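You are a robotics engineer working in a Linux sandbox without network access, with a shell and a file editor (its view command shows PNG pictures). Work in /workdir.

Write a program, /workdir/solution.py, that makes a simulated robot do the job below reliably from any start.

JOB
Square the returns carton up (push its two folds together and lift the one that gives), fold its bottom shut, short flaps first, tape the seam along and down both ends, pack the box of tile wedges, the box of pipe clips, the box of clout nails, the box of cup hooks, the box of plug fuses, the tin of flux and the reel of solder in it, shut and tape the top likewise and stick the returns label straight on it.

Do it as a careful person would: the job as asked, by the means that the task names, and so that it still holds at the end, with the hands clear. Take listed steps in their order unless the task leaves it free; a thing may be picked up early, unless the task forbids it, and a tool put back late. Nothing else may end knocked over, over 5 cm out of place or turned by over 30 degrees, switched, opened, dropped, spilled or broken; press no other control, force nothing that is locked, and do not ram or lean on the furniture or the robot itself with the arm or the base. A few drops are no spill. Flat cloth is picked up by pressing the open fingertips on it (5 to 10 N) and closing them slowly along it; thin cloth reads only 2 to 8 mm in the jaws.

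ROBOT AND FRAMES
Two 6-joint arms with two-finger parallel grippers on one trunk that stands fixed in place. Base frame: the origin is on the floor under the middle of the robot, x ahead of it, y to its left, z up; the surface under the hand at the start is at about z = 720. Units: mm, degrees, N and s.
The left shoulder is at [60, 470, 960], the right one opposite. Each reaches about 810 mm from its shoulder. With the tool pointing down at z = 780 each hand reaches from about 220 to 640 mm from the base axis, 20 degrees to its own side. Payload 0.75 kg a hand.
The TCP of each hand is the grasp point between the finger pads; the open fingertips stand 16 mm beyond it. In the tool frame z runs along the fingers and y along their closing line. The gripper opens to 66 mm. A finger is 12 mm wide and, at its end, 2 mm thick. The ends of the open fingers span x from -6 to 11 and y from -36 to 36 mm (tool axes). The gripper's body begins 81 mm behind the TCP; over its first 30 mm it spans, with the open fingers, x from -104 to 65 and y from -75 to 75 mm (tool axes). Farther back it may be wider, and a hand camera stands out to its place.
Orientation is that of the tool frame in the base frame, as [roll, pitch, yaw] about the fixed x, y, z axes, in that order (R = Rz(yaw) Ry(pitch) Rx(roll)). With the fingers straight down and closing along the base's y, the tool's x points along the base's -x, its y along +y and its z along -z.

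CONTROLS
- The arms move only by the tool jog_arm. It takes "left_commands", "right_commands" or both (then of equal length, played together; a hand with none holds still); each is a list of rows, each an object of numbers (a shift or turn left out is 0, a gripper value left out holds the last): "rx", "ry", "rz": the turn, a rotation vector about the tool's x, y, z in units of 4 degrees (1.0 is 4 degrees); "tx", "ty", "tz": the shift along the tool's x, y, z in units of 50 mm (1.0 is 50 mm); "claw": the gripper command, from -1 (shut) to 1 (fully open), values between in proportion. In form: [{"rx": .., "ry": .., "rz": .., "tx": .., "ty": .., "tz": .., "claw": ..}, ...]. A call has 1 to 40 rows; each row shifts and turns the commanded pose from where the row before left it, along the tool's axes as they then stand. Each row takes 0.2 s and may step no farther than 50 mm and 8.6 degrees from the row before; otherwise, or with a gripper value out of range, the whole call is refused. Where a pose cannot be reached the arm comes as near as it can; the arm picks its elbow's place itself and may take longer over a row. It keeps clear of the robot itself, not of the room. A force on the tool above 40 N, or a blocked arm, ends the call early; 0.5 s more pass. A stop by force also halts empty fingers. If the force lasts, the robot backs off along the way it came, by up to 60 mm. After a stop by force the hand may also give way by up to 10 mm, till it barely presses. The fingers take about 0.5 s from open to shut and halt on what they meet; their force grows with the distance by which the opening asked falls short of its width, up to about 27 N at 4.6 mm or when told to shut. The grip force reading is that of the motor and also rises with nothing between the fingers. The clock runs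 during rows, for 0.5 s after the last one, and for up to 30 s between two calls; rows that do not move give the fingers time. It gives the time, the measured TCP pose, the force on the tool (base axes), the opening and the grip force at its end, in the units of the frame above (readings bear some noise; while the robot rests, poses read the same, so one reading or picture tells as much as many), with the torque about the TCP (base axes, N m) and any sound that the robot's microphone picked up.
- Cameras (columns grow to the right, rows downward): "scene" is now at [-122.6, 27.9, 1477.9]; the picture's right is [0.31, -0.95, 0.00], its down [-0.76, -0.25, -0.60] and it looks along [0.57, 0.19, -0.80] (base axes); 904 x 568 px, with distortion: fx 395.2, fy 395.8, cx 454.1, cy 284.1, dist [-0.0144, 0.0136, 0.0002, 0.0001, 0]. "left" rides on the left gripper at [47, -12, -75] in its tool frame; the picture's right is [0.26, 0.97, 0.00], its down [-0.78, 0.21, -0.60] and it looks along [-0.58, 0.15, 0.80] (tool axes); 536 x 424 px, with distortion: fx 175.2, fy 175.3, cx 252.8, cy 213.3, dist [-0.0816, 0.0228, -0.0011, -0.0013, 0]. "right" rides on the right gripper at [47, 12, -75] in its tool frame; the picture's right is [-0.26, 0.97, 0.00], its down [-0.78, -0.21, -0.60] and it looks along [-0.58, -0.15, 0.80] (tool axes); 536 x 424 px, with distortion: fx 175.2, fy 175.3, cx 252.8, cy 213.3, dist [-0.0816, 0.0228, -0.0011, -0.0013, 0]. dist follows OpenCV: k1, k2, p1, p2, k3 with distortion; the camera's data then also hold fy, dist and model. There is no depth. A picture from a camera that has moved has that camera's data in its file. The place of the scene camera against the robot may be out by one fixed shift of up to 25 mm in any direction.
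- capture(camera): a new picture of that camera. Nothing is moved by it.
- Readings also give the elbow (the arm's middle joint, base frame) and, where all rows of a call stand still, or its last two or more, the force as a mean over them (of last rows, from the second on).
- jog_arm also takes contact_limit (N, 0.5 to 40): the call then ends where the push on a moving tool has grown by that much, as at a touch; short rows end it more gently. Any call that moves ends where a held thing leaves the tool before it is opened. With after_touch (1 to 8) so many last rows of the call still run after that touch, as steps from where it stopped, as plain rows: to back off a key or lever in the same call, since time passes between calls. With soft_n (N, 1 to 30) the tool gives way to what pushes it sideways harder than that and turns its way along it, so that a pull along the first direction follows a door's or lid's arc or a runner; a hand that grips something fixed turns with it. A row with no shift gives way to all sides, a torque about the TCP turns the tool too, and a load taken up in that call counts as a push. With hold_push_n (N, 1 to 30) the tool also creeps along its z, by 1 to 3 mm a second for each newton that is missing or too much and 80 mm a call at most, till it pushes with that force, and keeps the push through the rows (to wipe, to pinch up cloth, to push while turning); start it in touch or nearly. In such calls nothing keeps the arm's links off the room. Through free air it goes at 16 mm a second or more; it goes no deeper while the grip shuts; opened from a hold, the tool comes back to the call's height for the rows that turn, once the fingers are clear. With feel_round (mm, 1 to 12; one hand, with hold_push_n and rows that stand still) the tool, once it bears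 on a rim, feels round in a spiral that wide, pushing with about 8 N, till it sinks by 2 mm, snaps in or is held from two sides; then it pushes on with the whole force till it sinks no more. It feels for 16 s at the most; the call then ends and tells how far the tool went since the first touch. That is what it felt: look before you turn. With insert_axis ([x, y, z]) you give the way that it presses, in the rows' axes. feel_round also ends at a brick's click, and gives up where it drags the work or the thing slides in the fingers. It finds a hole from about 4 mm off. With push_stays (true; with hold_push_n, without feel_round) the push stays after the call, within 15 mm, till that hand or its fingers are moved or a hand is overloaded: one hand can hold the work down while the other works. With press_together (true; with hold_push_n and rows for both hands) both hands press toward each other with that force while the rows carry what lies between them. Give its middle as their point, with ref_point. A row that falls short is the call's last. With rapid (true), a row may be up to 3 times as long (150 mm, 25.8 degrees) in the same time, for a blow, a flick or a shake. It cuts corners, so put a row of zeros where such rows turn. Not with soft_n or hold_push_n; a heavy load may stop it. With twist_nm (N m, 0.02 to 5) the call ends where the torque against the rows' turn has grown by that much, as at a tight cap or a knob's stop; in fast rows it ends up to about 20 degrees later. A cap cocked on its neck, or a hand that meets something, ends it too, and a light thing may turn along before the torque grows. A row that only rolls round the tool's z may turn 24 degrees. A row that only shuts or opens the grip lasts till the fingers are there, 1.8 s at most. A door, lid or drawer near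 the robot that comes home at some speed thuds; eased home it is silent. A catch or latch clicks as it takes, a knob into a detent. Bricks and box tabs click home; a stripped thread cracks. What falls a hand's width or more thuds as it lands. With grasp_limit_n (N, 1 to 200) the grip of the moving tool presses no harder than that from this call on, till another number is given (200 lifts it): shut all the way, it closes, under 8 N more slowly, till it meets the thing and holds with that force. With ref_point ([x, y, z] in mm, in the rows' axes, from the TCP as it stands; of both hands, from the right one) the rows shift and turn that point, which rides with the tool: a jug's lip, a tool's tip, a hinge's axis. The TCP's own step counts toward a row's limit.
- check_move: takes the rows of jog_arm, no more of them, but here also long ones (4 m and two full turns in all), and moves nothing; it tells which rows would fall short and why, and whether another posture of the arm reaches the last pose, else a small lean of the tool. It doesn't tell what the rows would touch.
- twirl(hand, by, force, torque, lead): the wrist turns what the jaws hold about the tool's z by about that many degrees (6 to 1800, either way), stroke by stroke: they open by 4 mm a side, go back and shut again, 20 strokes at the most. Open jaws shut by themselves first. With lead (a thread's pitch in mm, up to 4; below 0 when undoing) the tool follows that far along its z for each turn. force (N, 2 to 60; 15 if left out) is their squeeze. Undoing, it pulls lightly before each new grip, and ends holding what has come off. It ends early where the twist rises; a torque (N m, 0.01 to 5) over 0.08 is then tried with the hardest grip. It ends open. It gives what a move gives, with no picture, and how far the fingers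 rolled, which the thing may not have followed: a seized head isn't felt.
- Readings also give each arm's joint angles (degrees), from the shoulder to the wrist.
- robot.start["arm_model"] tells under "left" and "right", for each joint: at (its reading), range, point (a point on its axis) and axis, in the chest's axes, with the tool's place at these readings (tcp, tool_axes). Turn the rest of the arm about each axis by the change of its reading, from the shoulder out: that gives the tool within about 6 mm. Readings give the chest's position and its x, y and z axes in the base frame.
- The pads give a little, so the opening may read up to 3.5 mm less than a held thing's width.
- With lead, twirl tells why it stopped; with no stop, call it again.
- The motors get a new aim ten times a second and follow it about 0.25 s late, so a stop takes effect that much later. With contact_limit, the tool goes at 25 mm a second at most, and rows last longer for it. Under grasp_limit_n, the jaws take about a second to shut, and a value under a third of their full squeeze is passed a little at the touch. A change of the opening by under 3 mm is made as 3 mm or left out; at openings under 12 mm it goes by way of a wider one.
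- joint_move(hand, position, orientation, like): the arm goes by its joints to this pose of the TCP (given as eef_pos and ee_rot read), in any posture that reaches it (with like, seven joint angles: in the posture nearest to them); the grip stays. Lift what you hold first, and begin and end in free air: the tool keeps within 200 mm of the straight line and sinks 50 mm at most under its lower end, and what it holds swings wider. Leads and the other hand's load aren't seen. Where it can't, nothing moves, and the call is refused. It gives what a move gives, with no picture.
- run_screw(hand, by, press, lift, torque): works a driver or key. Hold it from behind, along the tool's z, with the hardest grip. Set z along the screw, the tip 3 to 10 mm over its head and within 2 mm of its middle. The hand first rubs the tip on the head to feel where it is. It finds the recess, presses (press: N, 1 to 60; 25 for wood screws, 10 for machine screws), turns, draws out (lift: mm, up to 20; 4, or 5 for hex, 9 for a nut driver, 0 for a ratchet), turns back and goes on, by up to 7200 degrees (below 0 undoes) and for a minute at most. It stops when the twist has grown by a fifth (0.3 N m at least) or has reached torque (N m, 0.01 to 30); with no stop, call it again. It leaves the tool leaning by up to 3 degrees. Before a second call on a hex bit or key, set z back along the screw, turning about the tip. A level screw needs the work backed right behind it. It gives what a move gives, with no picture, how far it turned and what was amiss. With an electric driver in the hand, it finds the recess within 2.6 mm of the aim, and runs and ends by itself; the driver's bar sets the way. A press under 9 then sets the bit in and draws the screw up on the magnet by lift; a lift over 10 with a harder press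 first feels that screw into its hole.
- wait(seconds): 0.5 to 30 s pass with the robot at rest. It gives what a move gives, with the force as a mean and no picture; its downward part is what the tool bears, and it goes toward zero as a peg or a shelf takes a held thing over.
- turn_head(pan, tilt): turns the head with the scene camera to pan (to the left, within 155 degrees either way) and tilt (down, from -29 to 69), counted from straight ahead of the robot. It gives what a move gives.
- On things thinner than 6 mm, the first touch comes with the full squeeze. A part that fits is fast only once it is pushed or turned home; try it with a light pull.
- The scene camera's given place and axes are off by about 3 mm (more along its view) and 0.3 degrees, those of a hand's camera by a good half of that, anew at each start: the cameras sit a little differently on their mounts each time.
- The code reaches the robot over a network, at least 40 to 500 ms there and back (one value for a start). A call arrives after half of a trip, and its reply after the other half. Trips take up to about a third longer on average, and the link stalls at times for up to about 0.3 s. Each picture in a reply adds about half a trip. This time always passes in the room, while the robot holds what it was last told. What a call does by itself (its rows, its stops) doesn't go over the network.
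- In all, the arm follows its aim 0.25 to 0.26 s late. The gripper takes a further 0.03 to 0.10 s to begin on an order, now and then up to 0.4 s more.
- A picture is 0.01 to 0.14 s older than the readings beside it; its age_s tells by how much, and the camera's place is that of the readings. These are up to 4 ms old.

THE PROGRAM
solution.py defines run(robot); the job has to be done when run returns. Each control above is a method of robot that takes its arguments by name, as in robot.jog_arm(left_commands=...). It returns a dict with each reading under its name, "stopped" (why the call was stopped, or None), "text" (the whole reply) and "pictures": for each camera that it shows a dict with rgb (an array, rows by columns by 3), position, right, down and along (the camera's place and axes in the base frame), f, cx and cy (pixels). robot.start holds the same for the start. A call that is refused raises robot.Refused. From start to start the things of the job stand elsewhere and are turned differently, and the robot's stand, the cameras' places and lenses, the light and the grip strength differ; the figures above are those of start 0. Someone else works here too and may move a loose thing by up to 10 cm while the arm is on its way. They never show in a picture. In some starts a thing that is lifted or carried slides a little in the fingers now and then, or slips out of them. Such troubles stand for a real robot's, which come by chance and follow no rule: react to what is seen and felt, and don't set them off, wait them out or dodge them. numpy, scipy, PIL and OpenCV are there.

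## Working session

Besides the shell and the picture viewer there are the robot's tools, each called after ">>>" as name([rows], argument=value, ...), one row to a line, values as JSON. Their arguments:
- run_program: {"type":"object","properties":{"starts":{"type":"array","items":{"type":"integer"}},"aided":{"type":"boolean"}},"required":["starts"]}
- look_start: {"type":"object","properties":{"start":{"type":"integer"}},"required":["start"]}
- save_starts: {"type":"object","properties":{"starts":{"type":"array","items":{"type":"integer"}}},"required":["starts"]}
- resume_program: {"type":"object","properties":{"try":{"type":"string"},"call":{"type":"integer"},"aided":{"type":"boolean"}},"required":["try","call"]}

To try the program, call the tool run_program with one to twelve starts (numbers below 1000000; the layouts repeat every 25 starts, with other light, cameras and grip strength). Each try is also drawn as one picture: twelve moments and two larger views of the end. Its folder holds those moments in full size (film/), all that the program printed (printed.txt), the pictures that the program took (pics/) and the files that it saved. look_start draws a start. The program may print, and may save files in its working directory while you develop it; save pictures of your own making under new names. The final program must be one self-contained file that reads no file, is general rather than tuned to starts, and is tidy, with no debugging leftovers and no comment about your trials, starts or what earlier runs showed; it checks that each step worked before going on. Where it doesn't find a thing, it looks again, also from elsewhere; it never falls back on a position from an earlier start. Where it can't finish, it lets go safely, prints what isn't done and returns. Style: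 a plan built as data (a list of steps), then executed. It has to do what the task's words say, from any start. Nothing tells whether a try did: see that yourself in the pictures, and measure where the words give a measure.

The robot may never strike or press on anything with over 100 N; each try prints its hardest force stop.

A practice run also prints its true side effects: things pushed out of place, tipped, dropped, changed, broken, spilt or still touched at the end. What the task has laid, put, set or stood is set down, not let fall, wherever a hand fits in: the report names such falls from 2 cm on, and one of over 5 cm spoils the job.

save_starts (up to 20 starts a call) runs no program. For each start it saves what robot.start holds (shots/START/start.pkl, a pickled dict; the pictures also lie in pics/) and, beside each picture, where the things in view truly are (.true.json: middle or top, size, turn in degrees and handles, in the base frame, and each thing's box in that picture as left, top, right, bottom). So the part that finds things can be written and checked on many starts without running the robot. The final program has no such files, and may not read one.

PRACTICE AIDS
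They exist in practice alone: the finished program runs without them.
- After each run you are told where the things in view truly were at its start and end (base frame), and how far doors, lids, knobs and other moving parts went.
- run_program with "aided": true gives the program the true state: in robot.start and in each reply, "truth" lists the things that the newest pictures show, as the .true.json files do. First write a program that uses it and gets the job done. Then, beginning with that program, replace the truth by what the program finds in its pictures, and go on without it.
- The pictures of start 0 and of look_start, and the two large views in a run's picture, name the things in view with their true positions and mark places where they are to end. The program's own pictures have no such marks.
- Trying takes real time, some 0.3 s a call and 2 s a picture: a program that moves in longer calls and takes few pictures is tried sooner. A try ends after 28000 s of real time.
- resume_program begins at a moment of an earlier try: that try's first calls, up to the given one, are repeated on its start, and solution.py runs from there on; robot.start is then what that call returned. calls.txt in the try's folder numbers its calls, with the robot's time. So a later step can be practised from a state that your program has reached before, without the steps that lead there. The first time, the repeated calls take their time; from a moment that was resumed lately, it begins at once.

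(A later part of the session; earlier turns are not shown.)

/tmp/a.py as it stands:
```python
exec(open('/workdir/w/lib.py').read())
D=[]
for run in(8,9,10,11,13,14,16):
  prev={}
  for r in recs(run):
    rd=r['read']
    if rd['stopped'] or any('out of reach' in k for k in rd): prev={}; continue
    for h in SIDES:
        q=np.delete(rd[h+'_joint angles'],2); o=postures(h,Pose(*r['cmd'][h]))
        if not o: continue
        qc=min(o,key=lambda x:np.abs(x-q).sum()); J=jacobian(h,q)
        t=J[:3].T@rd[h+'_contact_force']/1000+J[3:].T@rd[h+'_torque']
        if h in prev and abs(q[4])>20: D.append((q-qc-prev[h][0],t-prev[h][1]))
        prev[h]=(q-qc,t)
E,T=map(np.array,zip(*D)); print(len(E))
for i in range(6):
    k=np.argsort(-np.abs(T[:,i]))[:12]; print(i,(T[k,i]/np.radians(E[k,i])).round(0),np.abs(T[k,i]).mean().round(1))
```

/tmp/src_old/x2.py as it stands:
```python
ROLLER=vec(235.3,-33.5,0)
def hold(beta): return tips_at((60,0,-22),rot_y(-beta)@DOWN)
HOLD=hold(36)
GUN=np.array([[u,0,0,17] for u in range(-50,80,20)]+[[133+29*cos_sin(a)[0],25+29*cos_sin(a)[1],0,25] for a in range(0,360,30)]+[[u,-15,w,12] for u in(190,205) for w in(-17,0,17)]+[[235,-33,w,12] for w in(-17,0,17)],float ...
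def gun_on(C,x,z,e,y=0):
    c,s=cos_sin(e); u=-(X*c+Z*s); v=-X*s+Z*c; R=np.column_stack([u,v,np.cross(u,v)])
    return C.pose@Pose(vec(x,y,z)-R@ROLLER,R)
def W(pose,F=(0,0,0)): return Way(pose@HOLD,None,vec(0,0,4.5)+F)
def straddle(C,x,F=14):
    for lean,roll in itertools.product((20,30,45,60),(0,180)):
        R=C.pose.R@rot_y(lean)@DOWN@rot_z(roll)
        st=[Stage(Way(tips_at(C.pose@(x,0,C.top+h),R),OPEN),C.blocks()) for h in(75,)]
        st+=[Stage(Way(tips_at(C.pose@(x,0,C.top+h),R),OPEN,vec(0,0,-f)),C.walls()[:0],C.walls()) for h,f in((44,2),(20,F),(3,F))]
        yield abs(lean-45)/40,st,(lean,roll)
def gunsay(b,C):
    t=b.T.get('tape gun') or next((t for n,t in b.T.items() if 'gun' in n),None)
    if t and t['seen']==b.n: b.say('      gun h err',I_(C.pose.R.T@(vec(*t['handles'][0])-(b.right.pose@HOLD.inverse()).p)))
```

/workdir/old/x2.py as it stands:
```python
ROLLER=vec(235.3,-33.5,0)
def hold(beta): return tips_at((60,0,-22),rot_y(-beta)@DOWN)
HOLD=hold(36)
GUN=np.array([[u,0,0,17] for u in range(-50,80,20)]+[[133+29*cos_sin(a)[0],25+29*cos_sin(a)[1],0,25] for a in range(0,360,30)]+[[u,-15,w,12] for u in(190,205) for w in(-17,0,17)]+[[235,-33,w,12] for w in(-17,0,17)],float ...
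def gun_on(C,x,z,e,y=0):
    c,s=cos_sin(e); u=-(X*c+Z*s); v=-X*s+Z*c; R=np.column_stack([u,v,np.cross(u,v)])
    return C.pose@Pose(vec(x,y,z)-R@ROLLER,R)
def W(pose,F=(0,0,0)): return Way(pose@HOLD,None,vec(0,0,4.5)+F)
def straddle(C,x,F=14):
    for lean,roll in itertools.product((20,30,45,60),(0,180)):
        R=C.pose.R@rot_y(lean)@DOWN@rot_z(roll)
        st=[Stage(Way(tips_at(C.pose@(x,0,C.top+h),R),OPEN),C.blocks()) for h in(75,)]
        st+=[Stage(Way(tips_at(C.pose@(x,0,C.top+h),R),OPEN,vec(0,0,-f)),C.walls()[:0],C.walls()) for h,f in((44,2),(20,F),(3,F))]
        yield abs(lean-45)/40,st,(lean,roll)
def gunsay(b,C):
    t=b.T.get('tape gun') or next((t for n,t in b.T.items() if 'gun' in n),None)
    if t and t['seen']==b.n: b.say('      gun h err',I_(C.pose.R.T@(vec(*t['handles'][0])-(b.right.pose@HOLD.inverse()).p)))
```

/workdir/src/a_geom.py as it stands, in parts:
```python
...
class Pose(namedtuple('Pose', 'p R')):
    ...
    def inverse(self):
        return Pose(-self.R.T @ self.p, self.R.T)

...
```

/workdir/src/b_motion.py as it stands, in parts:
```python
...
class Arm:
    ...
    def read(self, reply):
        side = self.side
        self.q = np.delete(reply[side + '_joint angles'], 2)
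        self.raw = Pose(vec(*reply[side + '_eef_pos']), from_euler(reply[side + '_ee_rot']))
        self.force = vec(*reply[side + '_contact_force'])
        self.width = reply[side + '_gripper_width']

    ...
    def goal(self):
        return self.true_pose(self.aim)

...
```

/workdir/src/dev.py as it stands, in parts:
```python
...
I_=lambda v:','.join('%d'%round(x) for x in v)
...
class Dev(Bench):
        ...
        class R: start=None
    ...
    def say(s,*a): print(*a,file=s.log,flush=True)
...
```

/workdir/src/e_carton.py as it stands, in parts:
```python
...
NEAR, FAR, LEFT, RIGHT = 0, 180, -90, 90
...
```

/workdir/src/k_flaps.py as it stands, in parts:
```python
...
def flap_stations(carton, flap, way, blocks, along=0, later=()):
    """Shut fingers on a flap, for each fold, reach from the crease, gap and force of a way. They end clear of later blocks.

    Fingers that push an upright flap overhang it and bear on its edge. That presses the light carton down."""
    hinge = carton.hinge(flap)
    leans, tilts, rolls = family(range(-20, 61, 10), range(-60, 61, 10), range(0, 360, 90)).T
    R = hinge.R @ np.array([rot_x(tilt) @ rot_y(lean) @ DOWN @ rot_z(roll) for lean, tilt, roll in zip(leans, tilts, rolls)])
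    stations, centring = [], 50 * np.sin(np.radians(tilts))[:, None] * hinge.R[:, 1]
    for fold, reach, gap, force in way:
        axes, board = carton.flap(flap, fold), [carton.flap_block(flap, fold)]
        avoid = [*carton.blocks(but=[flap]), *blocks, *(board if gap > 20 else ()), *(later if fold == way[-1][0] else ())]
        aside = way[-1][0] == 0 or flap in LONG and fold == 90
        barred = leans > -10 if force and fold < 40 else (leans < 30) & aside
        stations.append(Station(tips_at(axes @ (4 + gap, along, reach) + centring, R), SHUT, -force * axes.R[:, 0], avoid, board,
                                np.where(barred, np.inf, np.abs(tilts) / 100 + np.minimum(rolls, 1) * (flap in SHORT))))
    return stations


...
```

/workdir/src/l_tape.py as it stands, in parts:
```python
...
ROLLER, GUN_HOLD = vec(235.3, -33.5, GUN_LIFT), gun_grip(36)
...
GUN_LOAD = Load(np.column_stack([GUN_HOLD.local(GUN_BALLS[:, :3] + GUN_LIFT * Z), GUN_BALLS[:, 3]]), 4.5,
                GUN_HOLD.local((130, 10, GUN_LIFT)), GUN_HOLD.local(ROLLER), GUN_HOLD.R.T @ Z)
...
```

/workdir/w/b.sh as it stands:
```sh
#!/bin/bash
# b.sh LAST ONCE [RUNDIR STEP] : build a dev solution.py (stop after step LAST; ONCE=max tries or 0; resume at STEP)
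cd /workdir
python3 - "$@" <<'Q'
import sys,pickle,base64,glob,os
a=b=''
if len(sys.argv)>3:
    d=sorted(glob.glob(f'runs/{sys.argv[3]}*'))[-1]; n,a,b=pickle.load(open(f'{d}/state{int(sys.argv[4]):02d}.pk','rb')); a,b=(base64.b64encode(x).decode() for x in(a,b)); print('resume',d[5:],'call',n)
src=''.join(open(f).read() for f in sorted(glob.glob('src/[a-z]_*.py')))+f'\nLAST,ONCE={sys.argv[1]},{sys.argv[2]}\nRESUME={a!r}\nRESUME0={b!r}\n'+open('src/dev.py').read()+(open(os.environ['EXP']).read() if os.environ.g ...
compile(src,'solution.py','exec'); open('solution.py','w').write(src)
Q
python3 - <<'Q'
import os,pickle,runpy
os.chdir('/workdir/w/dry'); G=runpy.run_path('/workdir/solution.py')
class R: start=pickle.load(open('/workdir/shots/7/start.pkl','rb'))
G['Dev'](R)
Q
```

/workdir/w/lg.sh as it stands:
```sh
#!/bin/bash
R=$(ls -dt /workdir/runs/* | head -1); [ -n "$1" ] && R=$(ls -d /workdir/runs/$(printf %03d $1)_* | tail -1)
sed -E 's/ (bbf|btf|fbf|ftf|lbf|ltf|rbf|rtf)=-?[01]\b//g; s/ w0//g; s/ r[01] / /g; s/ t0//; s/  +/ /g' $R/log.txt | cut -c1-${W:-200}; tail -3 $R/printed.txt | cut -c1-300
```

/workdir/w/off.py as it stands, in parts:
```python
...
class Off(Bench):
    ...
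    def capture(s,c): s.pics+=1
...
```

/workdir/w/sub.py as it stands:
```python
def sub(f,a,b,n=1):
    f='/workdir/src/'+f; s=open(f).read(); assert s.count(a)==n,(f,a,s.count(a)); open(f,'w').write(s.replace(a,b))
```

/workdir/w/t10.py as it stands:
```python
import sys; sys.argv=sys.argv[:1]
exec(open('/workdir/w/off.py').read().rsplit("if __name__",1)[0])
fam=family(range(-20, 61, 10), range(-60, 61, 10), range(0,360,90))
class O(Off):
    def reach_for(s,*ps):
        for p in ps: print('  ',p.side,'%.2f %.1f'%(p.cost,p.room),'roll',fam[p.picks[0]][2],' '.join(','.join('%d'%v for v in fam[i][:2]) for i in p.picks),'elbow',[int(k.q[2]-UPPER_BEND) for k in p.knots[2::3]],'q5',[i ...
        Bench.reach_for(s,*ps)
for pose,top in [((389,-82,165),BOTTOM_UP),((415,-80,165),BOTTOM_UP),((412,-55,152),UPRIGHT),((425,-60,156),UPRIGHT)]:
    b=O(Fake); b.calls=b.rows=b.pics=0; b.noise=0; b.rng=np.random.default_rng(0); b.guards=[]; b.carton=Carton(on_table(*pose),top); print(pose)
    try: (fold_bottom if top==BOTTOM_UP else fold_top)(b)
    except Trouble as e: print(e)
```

```bash
cd /workdir; ls runs | tail -8; w/lg.sh 064 | grep -v 'travel\|feel_t\|back_out' | cut -c1-220 | tail -20; echo; w/lg.sh 065 | grep -v 'travel\|feel_t\|back_out' | cut -c1-220| tail -22; cat w/fm.py; cat x/a.py
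```

```text
058_start7
059_start7
060_start7
061_start7
062_start7
063_start7
064_start7
065_start7
1 L 429,216,942 e 1,0,6 F 3,-2,-2 w66
1 0 0 -2:. -1:. -0.6:. -0.4:. -0.2:. -0.1:. 0:. 0.1:. 0.2:. 0.4:. 0.6:. 1:. 2:.
3 0 0 -2:J -1:. -0.6:. -0.4:. -0.2:. -0.1:. 0:. 0.1:X 0.2:. 0.4:X 0.6:X 1:X 2:X
3 0.5 0 -2:J -1:X -0.6:. -0.4:. -0.2:. -0.1:. 0:. 0.1:. 0.2:. 0.4:X 0.6:X 1:X 2:X
6 0 0 -2:J -1:J -0.6:. -0.4:. -0.2:. -0.1:. 0:. 0.1:. 0.2:. 0.4:X 0.6:X 1:X 2:X
6 0.5 0 -2:J -1:X -0.6:. -0.4:. -0.2:. -0.1:. 0:. 0.1:. 0.2:. 0.4:X 0.6:X 1:X 2:X
3 0 1 -2:J -1:. -0.6:. -0.4:. -0.2:. -0.1:. 0:. 0.1:X 0.2:X 0.4:X 0.6:X 1:X 2:X
6 0.5 1 -2:J -1:X -0.6:. -0.4:. -0.2:. -0.1:. 0:. 0.1:. 0.2:. 0.4:. 0.6:X 1:X 2:X
2 L 555,205,1044 e 2,0,10 F -4,3,-1 w66
1 0 0 -2:. -1:X -0.6:. -0.4:. -0.2:. -0.1:. 0:. 0.1:. 0.2:. 0.4:. 0.6:X 1:. 2:.
3 0 0 -2:X -1:X -0.6:X -0.4:. -0.2:X -0.1:. 0:. 0.1:. 0.2:. 0.4:. 0.6:. 1:X 2:X
3 0.5 0 -2:X -1:X -0.6:X -0.4:. -0.2:. -0.1:. 0:. 0.1:. 0.2:. 0.4:. 0.6:. 1:X 2:X
6 0 0 -2:X -1:X -0.6:. -0.4:. -0.2:. -0.1:. 0:. 0.1:. 0.2:. 0.4:. 0.6:X 1:X 2:X
6 0.5 0 -2:X -1:X -0.6:X -0.4:. -0.2:. -0.1:. 0:. 0.1:. 0.2:. 0.4:. 0.6:X 1:X 2:X
3 0 1 -2:X -1:X -0.6:X -0.4:X -0.2:. -0.1:. 0:. 0.1:. 0.2:. 0.4:. 0.6:. 1:X 2:X
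6 0.5 1 -2:X -1:X -0.6:. -0.4:. -0.2:. -0.1:. 0:. 0.1:. 0.2:. 0.4:. 0.6:X 1:X 2:X

67 L 586,315,838 e 1,4,0 F -6,1,0 w66
68 grip L 586,316,838 e 2,5,0 F -6,2,-1 w61
 [69l]
70 L 321,310,837 e 4,1,2 F 3,-2,-1 w61
 [71l]
72 L 473,146,835 e 1,1,0 F -5,3,0 w61
73 grip L 474,146,836 e 2,1,1 F -4,3,-1 w56
 [74l]
75 L 470,295,842 e 1,2,2 F 4,-2,-1 w56
76 grip L 470,294,842 e 1,1,2 F -1,-1,0 w66
 [77l]
78 L 563,187,834 e -1,1,0 F -6,3,0 w66
 [79l]
80 L 315,474,1053 e 0,0,0 F 3,0,1 w66
82 R 427,-504,810 e 1,6,0 F 0,0,0 w66
83 grip R 427,-504,810 e 2,7,0 F 1,1,0 w50
 [84r]
86 R 580,-348,860 e -2,4,-3 F -3,-2,2 w50
87 grip R 581,-349,861 e -1,3,-2 F -2,0,2 w24
 [88r]
89 R 312,-470,1049 e -3,1,-4 F -1,0,-2 w24
 [90s] bw=178
# fm.py RUN idx... : crops of film frames -> w/m.jpg
import sys,glob
from PIL import Image,ImageDraw
d=sorted(glob.glob('/workdir/runs/%03d_*'%int(sys.argv[1].split(':')[0])+(sys.argv[1].split(':')[1] if ':' in sys.argv[1] else '')))[-1]; fs=sorted(glob.glob(d+'/film/*.png')); print([f.split('/')[-1][:-4] for f in fs])
ids=[int(a) for a in sys.argv[2:]]; cols=2 if len(ids)<5 else 3; w0=1200//cols; h0=w0*2//3
W=Image.new('RGB',(1200,h0*((len(ids)+cols-1)//cols)))
    m=Image.open(fs[i]).convert('RGB'); w,h=m.size; m=m.crop((int(w*.25),int(h*.15),int(w*.8),int(h*.735))).resize((w0,h0),Image.LANCZOS).point(lambda v:255*(v/255)**.7)
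    ImageDraw.Draw(m).text((3,3),fs[i].split('/')[-1][:-4],fill='yellow'); W.paste(m,(k%cols*w0,k//cols*h0))
W.save('/workdir/w/m.jpg')

def fold_bottom(b):
    resync(b); b.carton.folds.update(dict.fromkeys(SHORT,90)); b.follow_carton(b.look())
    paths=b.plan_both(*(flap_stations(b.carton, f, 90, b.things(),r) for f,r in zip(LONG,(46,56))), turn=15)
    b.reach_for(*paths)
    for i in range(1,9):
        b.tread(paths,i,i+1,6); b.capture('scene')
        b.say('     ',*[f"{h} tip {I_(b.carton.hinge(f).local(b.arms[h].pose@(TIP*Z)))} F {I_(b.carton.hinge(f).R.T@b.arms[h].force)}" for h,f in zip(SIDES,LONG)])
    raise KeyError
PLAN[5]=PLAN[5]._replace(act=fold_bottom)
```

```bash
cd /workdir; cat w/lg.sh; for r in 064 065; do grep -v 'travel\|feel_t\|back_out' runs/${r}_start7/log.txt | cut -c1-200 | tail -32; echo; done
```

```text
#!/bin/bash
R=$(ls -dt /workdir/runs/* | head -1); [ -n "$1" ] && R=$(ls -d /workdir/runs/$(printf %03d $1)_* | tail -1)
sed -E 's/ (bbf|btf|fbf|ftf|lbf|ltf|rbf|rtf)=-?[01]\b//g; s/ w0//g; s/ r[01] / /g; s/ t0//; s/  +/ /g' $R/log.txt | cut -c1-${W:-200}; tail -3 $R/printed.txt | cut -c1-300
134 fold_bottom L 391,-33,954 e -8,-4,-4 r1 F -1,9,6 w0 R 385,-137,959 e -2,2,-3 r1 F -2,-6,6 w0
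   [135s] C 391,0,856 y179 t90 bbf=50 bw=91 fbf=51 lbf=90 lw=89 rbf=96
      left tip -36,7,32 F 8,3,6 right tip -38,-3,39 F 6,0,6
136 fold_bottom L 392,-39,939 e -5,-2,-10 r1 F -3,10,5 w0 R 389,-128,945 e -3,2,-4 r1 F -8,-6,4 w0
   [137s] C 391,2,856 y179 t90 bbf=65 bw=90 fbf=73 lbf=90 lw=90 rbf=96
      left tip -41,4,17 F 9,6,5 right tip -48,-3,28 F 8,-6,4
138 fold_bottom L 392,-43,927 e -4,-2,-11 r1 F -3,8,6 w0 R 393,-123,932 e 0,1,-3 r1 F -5,-3,5 w0
   [139s] C 391,0,856 y179 t90 bbf=79 bw=90 fbf=89 lw=90 rbf=96 rw=90
      left tip -46,3,5 F 7,5,6 right tip -54,-1,15 F 4,-4,5
140 fold_bottom L 391,-46,926 e -4,-1,0 r1 F 0,-2,19 w0 R 395,-120,921 e 1,2,0 r1 F 2,2,12 w0
   [141s] C 391,-2,856 y179 t90 bbf=91 bw=90 fbf=91 lw=90 rbf=96 rw=90
      left tip -48,3,4 F -2,-1,19 right tip -58,1,4 F -2,2,12
Traceback (most recent call last):
  File "solution.py", line 2531, in run
    if not carry_out(b,step): print('FAILED at',i); give_up(b); return
           ~~~~~~~~~^^^^^^^^
  File "solution.py", line 2422, in carry_out
    step.act(bench)
    ~~~~~~~~^^^^^^^
  File "solution.py", line 2546, in fold_bottom
    raise KeyError
KeyError

!! CRASH ; return
           ~~~~~~~~~^^^^^^^^
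  File "solution.py", line 2422, in carry_out
    step.act(bench)
    ~~~~~~~~^^^^^^^
  File "solution.py", line 2546, in fold_bottom
    raise KeyError
KeyError


== 5 fold the bottom shut n=118 t=322 cpu=1
   [119s] C 417,2,856 y165 t90 bbf=-1 btf=-0 bw=92 lbf=-0 rbf=-0
   carton 390,-82,165 -> 390,-82,165  q0.83
122 grip R 562,-114,966 e -3,4,-2 r0 F -5,-3,-2 w0
124 fold_along L 309,-58,879 e 3,1,-4 r1 F 1,5,0 w0 R 487,-108,900 e 11,-3,17 r3 F -3,-2,17 w0
126 fold_pair L 215,-36,968 e 0,-1,-1 r0 F 2,-8,2 w0 R 564,-115,967 e 0,2,-1 r0 F 9,4,1 w0
   [129s] C 351,29,856 y169 t90 bbf=-2 btf=0 bw=93 lbf=1
   carton 390,-82,165 -> 352,-57,173  q0.87
!! fold the bottom shut: the carton has slid away from the fingers
   [132s] C 351,29,856 y169 t90 bbf=-2 btf=0 bw=93 lbf=1
   carton 352,-57,173 -> 330,-57,170  q0.86
136 fold_along L 276,-33,891 e 31,8,8 r5 F 16,-10,6 w0 R 431,-76,906 e 13,-4,23 r3 F 2,3,14 w0
!! fold the bottom shut: a flap does not go down
!! FAILED at 5
```

```bash
cd /workdir; export OMP_NUM_THREADS=1 OPENBLAS_NUM_THREADS=1; python3 - <<'E'
exec(open('/workdir/w/sub.py').read())
sub('k_flaps.py',"barred = leans > -10 if force and fold < 40","barred = leans > (10 * (fold > 20) if flap == RIGHT else -10) if force and fold < 40")
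E
python3 w/t10.py
```

```text
(389, -82, 165)
   left 1.13 10.0 roll 0.0 0,0 0,0 -10,10 -10,20 -10,20 0,10 10,0 10,0 10,0 10,0 10,0 0,0 elbow [28, 27, 27, 21] q5 [94, 87, 85, 91]
   right 0.80 7.4 roll 0.0 -10,20 0,20 -10,10 -10,0 -10,0 -10,0 -10,0 -10,0 -10,0 -10,0 -10,0 -10,0 elbow [38, 40, 49, 50] q5 [76, 83, 77, 72]
   right 1.21 22.3 roll 270.0 30,0 30,0 30,0 elbow [102] q5 [43]
   left 1.36 16.7 roll 90.0 0,-10 0,-10 -10,-20 -10,-30 -10,-30 0,-30 10,-20 20,-10 30,0 elbow [24, 36, 39] q5 [89, 69, 68]
   right 0.63 15.3 roll 270.0 20,0 10,0 0,0 0,0 10,0 20,0 30,0 30,0 30,0 elbow [77, 86, 94] q5 [78, 55, 39]
(415, -80, 165)
   left 1.30 5.3 roll 0.0 0,10 0,10 -10,20 -10,20 -10,20 0,20 10,10 20,0 20,0 20,0 20,0 10,0 elbow [36, 35, 38, 33] q5 [83, 76, 73, 79]
   right 0.94 5.6 roll 0.0 -10,30 0,30 -10,20 -10,10 -20,0 -20,0 -20,0 -20,0 -20,0 -20,0 -20,0 -20,0 elbow [40, 41, 49, 50] q5 [67, 77, 71, 67]
   right 1.17 22.3 roll 270.0 30,0 30,0 30,0 elbow [97] q5 [45]
   left 1.78 2.7 roll 90.0 10,-10 0,-20 -10,-30 -10,-30 -10,-40 0,-30 10,-20 20,-10 30,0 elbow [32, 29, 28] q5 [77, 71, 73]
   right 0.63 15.3 roll 270.0 20,0 10,0 0,0 0,0 10,0 20,0 30,0 30,0 30,0 elbow [72, 80, 89] q5 [79, 57, 41]
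(412, -55, 152)
   left 0.85 10.0 roll 0.0 0,0 0,0 -10,10 -10,10 -10,10 0,0 0,0 0,0 0,0 0,0 0,0 0,0 elbow [52, 43, 39, 46] q5 [79, 79, 78, 70]
   right 0.94 3.5 roll 0.0 0,10 0,10 -10,0 -10,0 -10,0 0,0 0,0 0,0 0,-10 0,-10 0,-10 0,0 elbow [47, 49, 42, 54] q5 [74, 76, 85, 70]
   left 1.13 6.8 roll 180.0 0,-10 0,-10 -10,-20 -10,-20 -10,-20 0,-20 10,-20 20,-20 30,-20 elbow [42, 40, 55] q5 [67, 62, 43]
   right 1.12 2.2 roll 270.0 -10,-10 -10,-10 0,-20 0,-30 10,-30 20,-30 30,-20 30,-20 30,-20 elbow [75, 82, 90] q5 [74, 58, 37]
(425, -60, 156)
   left 0.91 10.0 roll 0.0 0,0 0,0 -10,10 -10,10 -10,10 0,0 0,0 0,0 0,0 0,0 0,0 0,0 elbow [47, 35, 30, 39] q5 [80, 82, 82, 74]
   right 1.00 3.5 roll 0.0 -10,10 0,10 -10,0 -10,0 -10,0 -10,0 0,0 0,0 0,-10 0,-10 0,-10 0,0 elbow [40, 51, 35, 49] q5 [76, 71, 88, 72]
   left 1.12 11.7 roll 180.0 0,-10 0,-10 -10,-20 -10,-30 -10,-30 0,-20 10,-20 20,-20 30,-20 elbow [36, 34, 53] q5 [71, 66, 42]
   right 1.12 2.2 roll 270.0 -10,-10 -10,-10 0,-20 0,-30 10,-30 20,-30 30,-20 30,-20 30,-20 elbow [71, 77, 86] q5 [78, 63, 42]
```

```bash
cd /workdir; export OMP_NUM_THREADS=1 OPENBLAS_NUM_THREADS=1; w/b.sh 6 1 059 5
```

```text
resume 059_start7 call 118
```

>>> resume_program(try="059_start7", call=118, aided=true)

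```text
start 7: the program ran to its end; ended at 524 s after 45 calls; force stops 0; side effects: none; picture: runs/066_start7/film.png
truly, at the start (base frame, mm): returns carton middle [390.0, -75.0, 722.0], turned -90.0 degrees; box of tile wedges middle [391.0, 173.0, 738.0], turned -16.0 degrees; returns carton inside top [345.0, -75.0, 808.0], turned -90.0 degrees; box of pipe clips middle [247.0, 144.0, 737.0], turned -10.0 degrees; box of clout nails middle [556.0, 247.0, 736.0], turned 45.0 degrees; box of cup hooks middle [244.0, 295.0, 734.0], turned -54.0 degrees; box of plug fuses middle [572.0, -89.0, 731.0], turned -177.0 degrees; tin of flux middle [621.0, 72.0, 737.0], turned -66.0 degrees; reel of solder middle [452.0, 312.0, 734.0], turned -78.0 degrees; returns label middle [615.0, -395.0, 795.0], turned -90.0 degrees; returns carton front bottom flap middle [296.0, -75.0, 722.0], turned to 0.0 degrees (shut 90.0, open 0.0); returns carton left bottom flap middle [300.0, -40.0, 729.0], turned to 0.0 degrees (shut 90.0, open 0.0); returns carton left wall middle [390.0, -40.0, 729.0], turned to 2.0 degrees (shut 90.0, open 0.0); returns carton back bottom flap middle [296.0, -245.0, 732.0], turned to 0.0 degrees (shut 90.0, open 0.0); returns carton back wall middle [390.0, -245.0, 732.0], turned to 178.0 degrees (shut 90.0, open 0.0); returns carton left top flap middle [480.0, -40.0, 729.0], turned to 0.0 degrees (shut 90.0, open 0.0)
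truly, at the end (base frame, mm): returns carton middle [418.0, 4.0, 856.0], turned 164.0 degrees; box of tile wedges middle [393.0, 181.0, 738.0], turned -16.0 degrees; returns carton inside top [394.0, -80.0, 901.0], turned 164.0 degrees; box of pipe clips middle [363.0, 275.0, 737.0], turned -34.0 degrees; box of clout nails middle [556.0, 247.0, 736.0], turned 45.0 degrees; box of cup hooks middle [244.0, 295.0, 734.0], turned -54.0 degrees; box of plug fuses middle [305.0, -460.0, 731.0], turned -178.0 degrees; tin of flux middle [616.0, 73.0, 737.0], turned -64.0 degrees; reel of solder middle [452.0, 312.0, 734.0], turned -78.0 degrees; returns label middle [615.0, -395.0, 795.0], turned -90.0 degrees; returns carton back bottom flap middle [375.0, -129.0, 933.0], turned to 53.4 degrees (shut 90.0, open 0.0); returns carton back wall middle [366.0, -162.0, 856.0], turned to 91.6 degrees (shut 90.0, open 0.0); returns carton back top flap middle [366.0, -162.0, 763.0], turned to 0.4 degrees (shut 90.0, open 0.0); returns carton left bottom flap middle [468.0, -100.0, 902.0], turned to 91.9 degrees (shut 90.0, open 0.0); returns carton right bottom flap middle [316.0, -59.0, 904.0], turned to 88.8 degrees (shut 90.0, open 0.0)
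truly, parts that move: returns carton front bottom flap turns from 90 (shut) to 0 (open) degrees: 0 at the start, -1.2 to 90.3 on the way, 53.4 at the end; returns carton left bottom flap turns from 90 (shut) to 0 (open) degrees: 0 at the start, 0 to 151 on the way, 91.9 at the end; returns carton left wall turns from 90 (shut) to 0 (open) degrees: 2 at the start, 2 to 92.1 on the way, 88.7 at the end; returns carton back bottom flap turns from 90 (shut) to 0 (open) degrees: 0 at the start, -1.4 to 90.3 on the way, 53.4 at the end; returns carton back wall turns from 90 (shut) to 0 (open) degrees: 178 at the start, 87.9 to 178 on the way, 91.6 at the end; returns carton left top flap turns from 90 (shut) to 0 (open) degrees: 0 at the start, 0 to 0.7 on the way, 0.7 at the end; returns carton back top flap turns from 90 (shut) to 0 (open) degrees: -0 at the start, -0 to 1.6 on the way, 0.4 at the end; returns carton right bottom flap turns from 90 (shut) to 0 (open) degrees: -0 at the start, -0 to 146 on the way, 88.8 at the end
tape the bottom: stopped in row 7 (right hand): the held thing left the tool; the commanded pose is now the measured one
FAILED at 6
```

```bash
cd /workdir; w/lg.sh | grep -v 'travel\|feel_t\|back_out'
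```

```text
== 5 fold the bottom shut n=118 t=322 cpu=1
 [119s] C 417,2,856 y165 t90 bw=92
 carton 390,-82,165 -> 390,-82,165 q0.83
122 grip R 562,-114,962 e -3,4,-1 F -5,-3,-1
123 fold_short_flaps L 306,-63,905 e -5,-2,-5 F 0,-2,6 R 463,-104,909 e 1,-2,-1 F 0,0,6
124 fold_short_flaps L 307,-61,904 e -5,0,-6 F -3,6,4 R 464,-104,908 e 2,-2,-2 F 4,5,4
125 fold_short_flaps L 297,-60,884 e -5,-1,-3 F 0,5,2 R 477,-108,884 e 3,-3,-3 F -7,-2,2
127 fold_bottom L 214,-36,964 e -1,-1,0 F 1,-8,1 R 564,-116,961 e -1,2,-1 F 8,4,1
 [130s] C 419,3,856 y163 t90 btf=2 bw=92 lbf=92 rbf=89
 carton 390,-82,165 -> 388,-79,164 q0.80
132 fold_bottom R 362,-172,952 e 1,1,1 F -2,-3,0
134 fold_long_flaps L 406,-36,923 e 7,5,-2 F 6,-2,18
135 fold_long_flaps R 348,-217,947 e -1,1,-4 F 3,3,-1
137 fold_long_flaps R 375,-118,923 e -2,0,-1 F -4,-2,24
139 fold_long_flaps L 433,58,976 e -1,-1,-1 F 6,-6,2 R 348,-225,976 e 1,0,-1 F 3,2,0
 [142s] C 419,5,856 y163 t90 bbf=53 bw=91 lbf=92 rbf=89
 carton 388,-79,164 -> 390,-78,163 q0.86
 [143s] C 419,5,856 y163 t90 bbf=53 bw=91 lbf=92 rbf=89
 carton 390,-78,163 -> 391,-78,163 59,60 q0.87
== 6 tape the bottom n=143 t=453 cpu=5
 [144s] C 419,5,856 y163 t90 bbf=53 bw=91 lbf=92 rbf=89
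 carton 390,-78,163 -> 390,-78,163 q0.86
146 grip L 284,-47,999 e -2,0,2 F 0,5,0 w66
147 tape L 285,-46,918 e -1,1,-2 F 0,0,16 w66
149 grip R 378,-542,807 e 1,1,-4 F 0,-1,0 w50
 [150r]
 hand sees tape gun q0.52 327,-548,5 -> 334,-548,6 err 2,0,1
151 take_gun R 388,-544,742 e 3,-1,1 F -7,1,15 w50
152 grip R 390,-545,742 e 4,-1,1 F -4,1,12 w22
153 take_gun R 386,-544,808 e 1,-1,-2 F 2,-3,-7 w22
 TROUBLE stopped in row 7 (right hand): the held thing left the tool; the commanded pose is now the measured one
!! tape the bottom: stopped in row 7 (right hand): the held thing left the tool; the commanded pose is now the measured one
!! FAILED at 6
tape the bottom: stopped in row 7 (right hand): the held thing left the tool; the commanded pose is now the measured one
FAILED at 6
```

```bash
cd /workdir; cat src/l_tape.py; w/lg.sh | tail -22
```

```text
# ---------------------------------------------------------------- taping

def gun_grip(lean):
    """The tool in the gun's axes. Lifted, the gun sinks till its handle bears on the hand."""
    return tips_at((60, 0, 7), rot_y(-lean) @ DOWN)


ROLLER, GUN_HOLD = vec(235.3, -33.5, GUN_LIFT), gun_grip(36)
GUN_BALLS = np.array([[u, 0, 0, 17] for u in range(-50, 80, 20)]
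                     + [[133 + 29 * c, 25 + 29 * s, 0, 25] for c, s in map(cos_sin, range(0, 360, 30))]
                     + [[u, v, w, 12] for u, v in ((190, -15), (205, -15), (235, -33)) for w in (-17, 0, 17)], float)
GUN_LOAD = Load(np.column_stack([GUN_HOLD.local(GUN_BALLS[:, :3] + GUN_LIFT * Z), GUN_BALLS[:, 3]]), 4.5,
                GUN_HOLD.local((130, 10, GUN_LIFT)), GUN_HOLD.local(ROLLER), GUN_HOLD.R.T @ Z)
# The knots of the tape's way at which the roller has met the far wall, has left it, holds the flaps and meets the near wall.
ON_FAR_WALL, ON_TOP, HOLDING, ON_NEAR_WALL = 3, 10, 15, 35


def roller_station(carton, blocks, x, z, slopes, push=(0, 0), like=None, sway=(0,)):
    """The gun with its roller on the seam's line, z above the top, and its nose down by one of some slopes."""
    slopes, rolls, yaws = family(slopes, sway, sway).T
    R = np.array([rot_z(yaw) @ rot_x(roll) @ rot_y(-slope) @ frame(Y, x=-X) for slope, roll, yaw in zip(slopes, rolls, yaws)])
    cost = (np.abs(rolls) + np.abs(yaws)) / 6 + (np.abs(slopes - like) / 20 if like else 0)
    return Station(carton.pose @ Pose(vec(x, 0, carton.top + z) - R @ ROLLER, R) @ GUN_HOLD, SHUT,
                   carton.pose.R @ vec(push[0], 0, push[1]), blocks, [carton.body()], cost)


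def tape_stations(carton, blocks, depth):
    """Up the far wall from a depth, along the top, down the near wall, and there the blade tipped into the tape."""
    at, steep, flat = partial(roller_station, carton, blocks), range(80, 96, 5), range(22, 39, 4)
    way = [at(-136 - gap, -depth, steep, (force, 0), 88) for gap, force in ((25, 0), (8, 0), (0, 6))]
    way += [at(-136, -down, steep, (6, 0), 85) for down in (30, 15, 5)]
    way += [at(-124 - 12 * c, 12 * s, range(70, 91, 5), (3 * c, -3 * s), 80) for c, s in map(cos_sin, (0, 30, 60, 90))]
    way += [at(x, 12, range(22, 86, 4), (0, -7), sway=range(-8, 9, 4)) for x in range(-114, 115, 12)]
    way += [at(x, z, flat, push, 28) for x, z, push in (
        (130, 12, (2, -5)), (148, 10, (3, -1)), (150, -5, (2, -2)), (140, -15, (0, -2)), (137, -20, (-7, -2)),
        (137, -32, (-7, -2)), (137, -depth, (-7, -2)))]
    for slope in (42, 50, 56, 61):
        c, s = cos_sin(slope)
        way.append(at(125 + max(12, 24.5 * s - 11 * c), -depth, (slope,), (-5, 0)))
    return way + [at(x, z, (58,)) for x, z in ((145, -depth), (172, -depth), (175, 40))]


def straddle_stations(carton, blocks):
    """The open left jaws press both long flaps shut at the near end."""
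    leans, yaws, rolls = family(range(30, 61, 10), range(-30, 1, 10), (0, 180)).T
    R = carton.pose.R @ np.array([rot_z(yaw) @ rot_y(lean) @ DOWN @ rot_z(roll) for lean, yaw, roll in zip(leans, yaws, rolls)])
    return [Station(tips_at(carton.pose @ (95, 0, carton.top + up), R), OPEN, -force * Z, blocks, carton.walls(), np.abs(yaws) / 60)
            for up, force in ((80, 0), (44, 2), (20, 14), (3, 14))]


def steady_stations(carton, blocks):
    """The shut left fingertips hold the carton down beside the seam."""
    leans, yaws, rolls = family((30, 45, 60), range(-120, -29, 30), (0, 180)).T
    R = carton.pose.R @ np.array([rot_z(yaw) @ rot_y(lean) @ DOWN @ rot_z(roll) for lean, yaw, roll in zip(leans, yaws, rolls)])
    return [Station(tips_at(carton.pose @ (-20, -68, carton.top + up), R), SHUT, -force * Z, blocks, carton.walls(),
                    np.abs(leans - 50) / 40 + np.abs(yaws + 90) / 60) for up, force in ((40, 0), (8, 0), (3, 14))]


def take_gun(bench):
    gun, arm = bench.gun, bench.right

    def path(stay):
        return bench.plan('right', [Station(stack([(gun.pose @ gun_grip(34)).shifted(up * Z)]), 50, NO_PUSH, bench.things(gun))
                                    for up in (70, 30, 0)], stay=stay)

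    bench.reach_for(path(False))
    bench.check_from_hand(gun, 'right')
    down = path(True)
    bench.tread([down], 0, None, 12)
    bench.grip(right=SHUT)
    if not 16 < arm.width < 27:
        raise Trouble('the grip has missed the tape gun')
    arm.load, arm.held = GUN_LOAD, Held(gun, bench.gun_home @ GUN_HOLD, bench.gun_home, arm.width)
    gun.pose = None
    bench.follow(12, right=slack(down.knots[::-1]))


def felt(bench, knots, axis):
    """The right hand's further knots, shifted by how far along an axis the roller has met the carton from where it should."""
    arm = bench.right
    miss = (arm.pose @ GUN_LOAD.point - arm.goal @ GUN_LOAD.point) @ axis
    return moved('right', knots, 0.8 * np.clip(miss, -10, 10) * axis)


def tape(bench):
    carton = bench.carton
    bench.review(bench.gun)
    seam, blocks = carton.pose.R[:, 0], bench.things(bench.gun)
    stations = tape_stations(carton, blocks, 56 if carton.top == BOTTOM_UP else 43)
    run = bench.plan('right', stations, turn=11, beside=[None], load=GUN_LOAD)
    first, second = (bench.swept('right', knots, GUN_LOAD) for knots in (run.knots[:HOLDING], run.knots[HOLDING - 1:]))
    press = bench.plan('left', straddle_stations(carton, blocks), beside=[None, None, None, first])
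    steady = bench.plan('left', steady_stations(carton, blocks), beside=[second])
    folds = dict(carton.folds)
    bench.reach_for(press)
    bench.tread([press], 1, None, 8)
    carton.folds.update(dict.fromkeys(LONG, 90))
    try:
        take_gun(bench)
        bench.reach_for(run)
        bench.heard = ''
        bench.tread([run], 1, ON_FAR_WALL, 5, 3)
        bench.follow(5, 3, right=felt(bench, run.knots[ON_FAR_WALL:ON_TOP], seam) + run.knots[ON_TOP:HOLDING])
        if 'rip' not in bench.heard:
            raise Trouble('the tape has not caught on the carton')
    except Trouble:
        carton.folds = folds
        raise
    knots = felt(bench, run.knots[HOLDING:], Z)
    for way in (bench.left.goal, bench.left.goal.shifted(40 * Z),
                Way(bench.left.goal.shifted(carton.pose.R @ (30, -70, 50)), SHUT)):
        bench.move(left=way)
    bench.reach_for(steady)
    bench.tread([steady], 1, None, 8)
    bench.follow(6, 3, right=knots[:ON_NEAR_WALL - HOLDING])
    bench.follow(5, 3, right=felt(bench, knots[ON_NEAR_WALL - HOLDING:], seam))
    bench.retreat(steady)
    bench.rest('left')
    put_back(bench, 'right')


def tape_cover(view, origin, along, across):
    """The share of a line on the carton along which the picture is more orange than to both sides of it."""
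    def tint(offsets):
        samples = Samples(view, origin + along[:, None] + np.array(offsets)[:, None] * across)
        return np.median(samples.red - samples.blue, 1)

    return np.mean(tint(range(-12, 13, 4)) > np.maximum(tint(range(-66, -37, 4)), tint(range(38, 67, 4))) + 0.1)


def check_tape(bench):
    carton, view = bench.carton, bench.look()
    bench.follow_carton(view, shaped=True)
    if min(carton.folds[flap] for flap in LONG) < 75:
        raise Trouble('the flaps are not held shut')
    carton.folds.update(dict.fromkeys(LONG, 90))
    seam, across = carton.pose.R[:, 0], carton.pose.R[:, 1]
    if tape_cover(view, carton.pose @ (0, 0, carton.top), np.arange(-108, 109, 6)[:, None] * seam, across) < 0.8:
        raise Trouble('the tape does not cover the seam')


def gun_misplaced(bench):
    gun = bench.gun
    return norm(gun.pose @ gun.middle - bench.gun_home @ gun.middle) > 28 or gun.pose.angle_to(bench.gun_home) > 16


def settle_gun(bench):
    """Sets the gun in its place once more if it has come to lie off it."""
    bench.find_again(bench.gun, bench.look())
    if gun_misplaced(bench):
        take_gun(bench)
        put_back(bench, 'right')


def check_gun(bench):
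    bench.find_again(bench.gun, bench.look())
    if gun_misplaced(bench):
        raise Trouble('the tape gun is not back in its place')
145 travel L 283,-45,997 e -3,2,0 F -1,4,0
146 grip L 284,-47,999 e -2,0,2 F 0,5,0 w66
147 tape L 285,-46,918 e -1,1,-2 F 0,0,16 w66
148 travel R 379,-542,806 e 1,1,-4 F 0,1,1
149 grip R 378,-542,807 e 1,1,-4 F 0,-1,0 w50
 [150r]
 hand sees tape gun q0.52 327,-548,5 -> 334,-548,6 err 2,0,1
151 take_gun R 388,-544,742 e 3,-1,1 F -7,1,15 w50
152 grip R 390,-545,742 e 4,-1,1 F -4,1,12 w22
153 take_gun R 386,-544,808 e 1,-1,-2 F 2,-3,-7 w22
 TROUBLE stopped in row 7 (right hand): the held thing left the tool; the commanded pose is now the measured one
155 travel R 565,-117,1053 e 0,0,0 F 0,0,0
!! tape the bottom: stopped in row 7 (right hand): the held thing left the tool; the commanded pose is now the measured one
157 back_out R 382,-541,816 e 5,2,5 F 2,0,-2
158 back_out L 286,-49,1024 e 0,-3,27 r3 F 1,-1,-2 w66
159 travel L 308,471,1057 e 0,-3,3 r3 F 3,0,2 w66
160 travel R 314,-473,1059 e 2,1,5 r2 F 0,0,-2
!! FAILED at 6
162 back_out R 312,-472,1060 e 0,2,6 F 1,0,1
163 back_out L 307,472,1057 e -1,-2,2 r3 F 3,0,0 w66
tape the bottom: stopped in row 7 (right hand): the held thing left the tool; the commanded pose is now the measured one
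FAILED at 6
```

View /workdir/runs/066_start7/film.png

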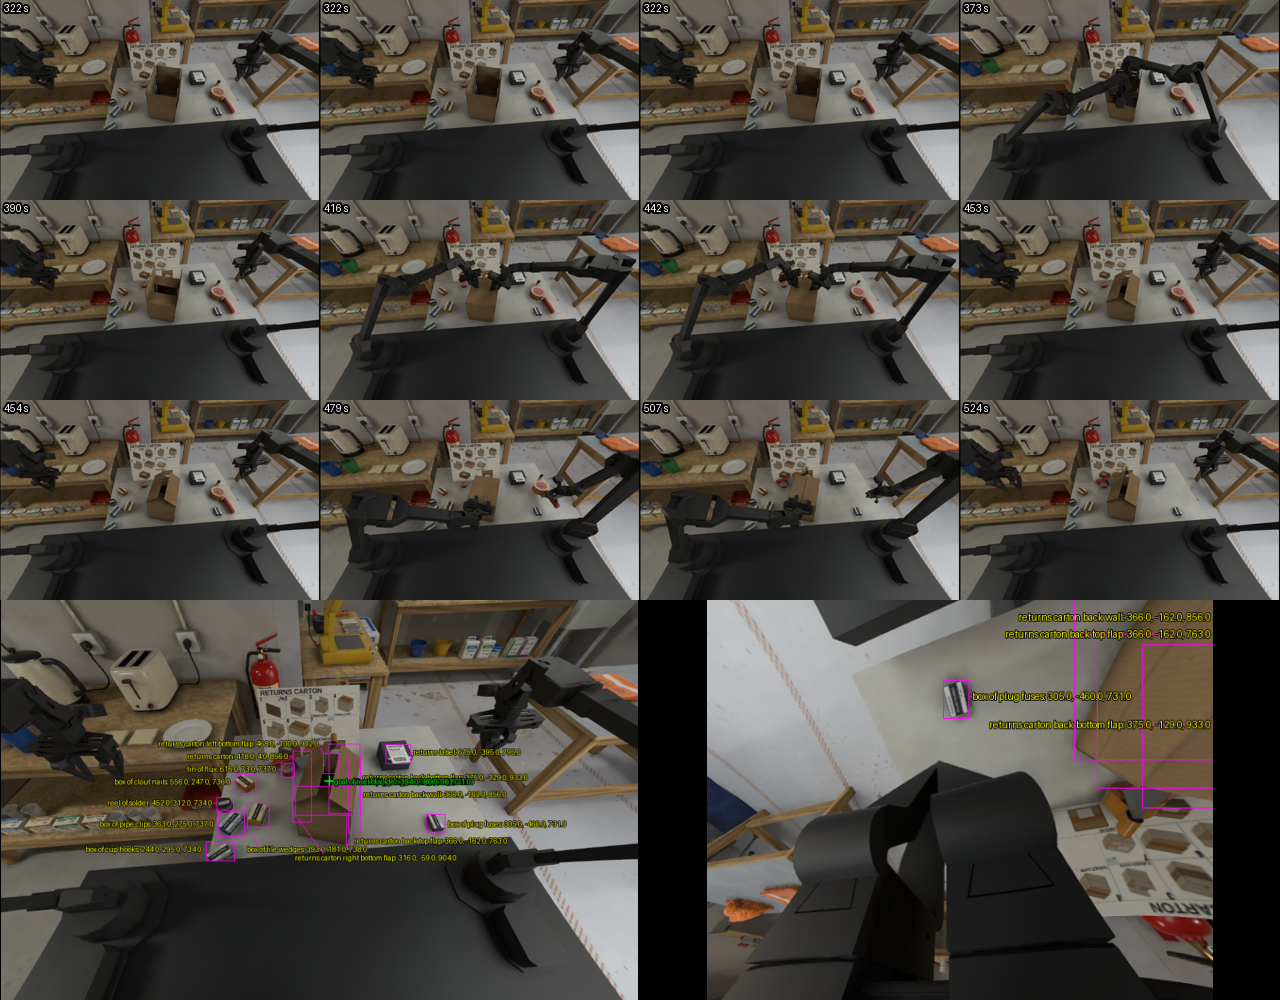

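```bash
cd /workdir; tail -25 runs/066_start7/calls.txt | cut -c1-200; ls runs/066_start7/film; ls old | head -50; grep -n "def take_gun" -A32 old/x2.py old/x1.py | head -90
```

```text
139 447.1 s jog_arm
140 450.7 s jog_arm
141 452.8 s jog_arm
142 453.1 s capture
143 453.6 s capture
144 454.1 s capture
145 463.0 s jog_arm
146 464.3 s jog_arm
147 467.3 s jog_arm
148 471.3 s jog_arm
149 472.4 s jog_arm
150 472.6 s capture
151 475.2 s jog_arm
152 476.3 s jog_arm
153 478.9 s jog_arm
154 487.8 s jog_arm
155 490.5 s jog_arm
156 499.5 s jog_arm
157 507.1 s jog_arm
158 510.7 s jog_arm
159 517.3 s jog_arm
160 521.3 s jog_arm
161 522.2 s joint_move
162 523.2 s jog_arm
163 524.1 s jog_arm
00_322s.png
01_322s.png
02_322s.png
03_373s.png
04_390s.png
05_416s.png
06_442s.png
07_453s.png
08_454s.png
09_479s.png
10_507s.png
11_524s.png
dev.py
e1.py
e10.py
e11.py
e12.py
e13.py
e14.py
e15.py
e16.py
e17.py
e18.py
e19.py
e2.py
e20.py
e21.py
e22.py
e23.py
e24.py
e25.py
e26.py
e27.py
e28.py
e29.py
e3.py
e30.py
e31.py
e32.py
e33.py
e34.py
e35.py
e4.py
e5.py
e6.py
e7.py
e8.py
e9.py
kin.py
mot0.py
x1.py
x2.py
```

```bash
cd /workdir; python3 w/fm.py 66 9 10
```

```text
['00_322s', '01_322s', '02_322s', '03_373s', '04_390s', '05_416s', '06_442s', '07_453s', '08_454s', '09_479s', '10_507s', '11_524s']
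```

View /workdir/w/m.jpg

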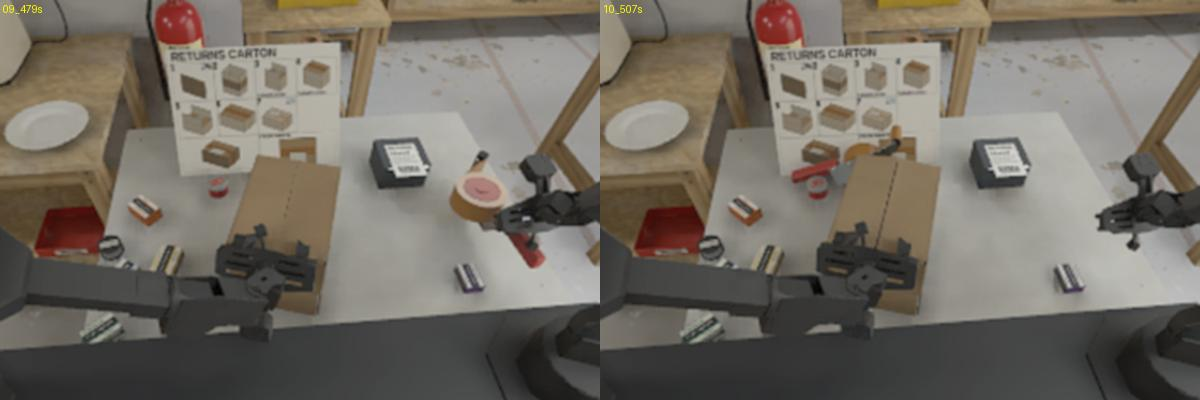

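```bash
cd /workdir; export OMP_NUM_THREADS=1 OPENBLAS_NUM_THREADS=1; cat > x/a.py <<'E'

_play=Dev.play
def play(s,rows,tries=3):
    if s.right.load is GUN_LOAD and list(rows)==['right'] and len(rows['right'])>25:
        r=rows['right']
        for i in range(0,len(r),6):
            _play(s,{'right':r[i:i+6]}); G=s.right.goal@GUN_HOLD.inverse(); s.say('     q',I_(s.right.aim),'u',np.round(G.R[:,0],2),'w',np.round(G.R[:,2],2),'w%.1f'%s.right.width,s.last['right_grasp_force']); s.capture('scene'); s.capture('right')
        raise KeyError
    _play(s,rows,tries)
Dev.play=play
E
EXP=x/a.py w/b.sh 6 1 066 6
```

```text
resume 066_start7 call 143
```

>>> resume_program(try="066_start7", call=143, aided=true)

```text
start 7: the program ran to its end; ended at 501 s after 34 calls; force stops 0; side effects: returns back bottom is still touched; returns front bottom is still touched; returns gun is still touched; picture: runs/067_start7/film.png
truly, at the start (base frame, mm): returns carton middle [390.0, -75.0, 722.0], turned -90.0 degrees; box of tile wedges middle [391.0, 173.0, 738.0], turned -16.0 degrees; returns carton inside top [345.0, -75.0, 808.0], turned -90.0 degrees; box of pipe clips middle [247.0, 144.0, 737.0], turned -10.0 degrees; box of clout nails middle [556.0, 247.0, 736.0], turned 45.0 degrees; box of cup hooks middle [244.0, 295.0, 734.0], turned -54.0 degrees; box of plug fuses middle [572.0, -89.0, 731.0], turned -177.0 degrees; tin of flux middle [621.0, 72.0, 737.0], turned -66.0 degrees; reel of solder middle [452.0, 312.0, 734.0], turned -78.0 degrees; returns label middle [615.0, -395.0, 795.0], turned -90.0 degrees; returns carton front bottom flap middle [296.0, -75.0, 722.0], turned to 0.0 degrees (shut 90.0, open 0.0); returns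 carton left bottom flap middle [300.0, -40.0, 729.0], turned to 0.0 degrees (shut 90.0, open 0.0); returns carton left wall middle [390.0, -40.0, 729.0], turned to 2.0 degrees (shut 90.0, open 0.0); returns carton back bottom flap middle [296.0, -245.0, 732.0], turned to 0.0 degrees (shut 90.0, open 0.0); returns carton back wall middle [390.0, -245.0, 732.0], turned to 178.0 degrees (shut 90.0, open 0.0); returns carton left top flap middle [480.0, -40.0, 729.0], turned to 0.0 degrees (shut 90.0, open 0.0)
truly, at the end (base frame, mm): returns carton middle [419.0, 4.0, 856.0], turned 163.0 degrees; box of tile wedges middle [393.0, 181.0, 738.0], turned -16.0 degrees; returns carton inside top [394.0, -79.0, 901.0], turned 163.0 degrees; box of pipe clips middle [363.0, 275.0, 737.0], turned -34.0 degrees; box of clout nails middle [556.0, 247.0, 736.0], turned 45.0 degrees; box of cup hooks middle [244.0, 295.0, 734.0], turned -54.0 degrees; box of plug fuses middle [305.0, -460.0, 731.0], turned -178.0 degrees; tin of flux middle [621.0, 72.0, 737.0], turned -66.0 degrees; reel of solder middle [452.0, 312.0, 734.0], turned -78.0 degrees; returns label middle [615.0, -395.0, 795.0], turned -90.0 degrees; returns carton right bottom flap middle [317.0, -57.0, 903.0], turned to 90.0 degrees (shut 90.0, open 0.0); returns carton right wall middle [276.0, -44.0, 856.0], turned to 88.7 degrees (shut 90.0, open 0.0); red tape gun middle [586.0, -130.0, 1004.0], turned -17.0 degrees; returns carton back bottom flap middle [378.0, -120.0, 907.0], turned to 90.3 degrees (shut 90.0, open 0.0); returns carton front bottom flap middle [407.0, -37.0, 907.0], turned to 90.3 degrees (shut 90.0, open 0.0); returns carton back wall middle [366.0, -161.0, 856.0], turned to 91.3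 degrees (shut 90.0, open 0.0)
truly, parts that move: returns carton front bottom flap turns from 90 (shut) to 0 (open) degrees: 0 at the start, -1.2 to 90.3 on the way, 90.3 at the end; returns carton left bottom flap turns from 90 (shut) to 0 (open) degrees: 0 at the start, 0 to 151 on the way, 91.9 at the end; returns carton left wall turns from 90 (shut) to 0 (open) degrees: 2 at the start, 2 to 92.1 on the way, 88.7 at the end; returns carton back bottom flap turns from 90 (shut) to 0 (open) degrees: 0 at the start, -1.4 to 90.3 on the way, 90.3 at the end; returns carton back wall turns from 90 (shut) to 0 (open) degrees: 178 at the start, 87.9 to 178 on the way, 91.3 at the end; returns carton left top flap turns from 90 (shut) to 0 (open) degrees: 0 at the start, 0 to 0 on the way, -0 at the end; returns carton back top flap turns from 90 (shut) to 0 (open) degrees: -0 at the start, -0 to 1.6 on the way, 0.1 at the end; returns carton right bottom flap turns from 90 (shut) to 0 (open) degrees: -0 at the start, -0 to 146 on the way, 90 at the end
CRASH ^^^^^^^^^^^^^^^^^^^^^^^^^^^^^^^^^^^^^^^^^^^^^^^^
  File "solution.py", line 400, in follow
    self.play(rows)
    ~~~~~~~~~^^^^^^
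  File "solution.py", line 2557, in play
    raise KeyError
KeyError
```

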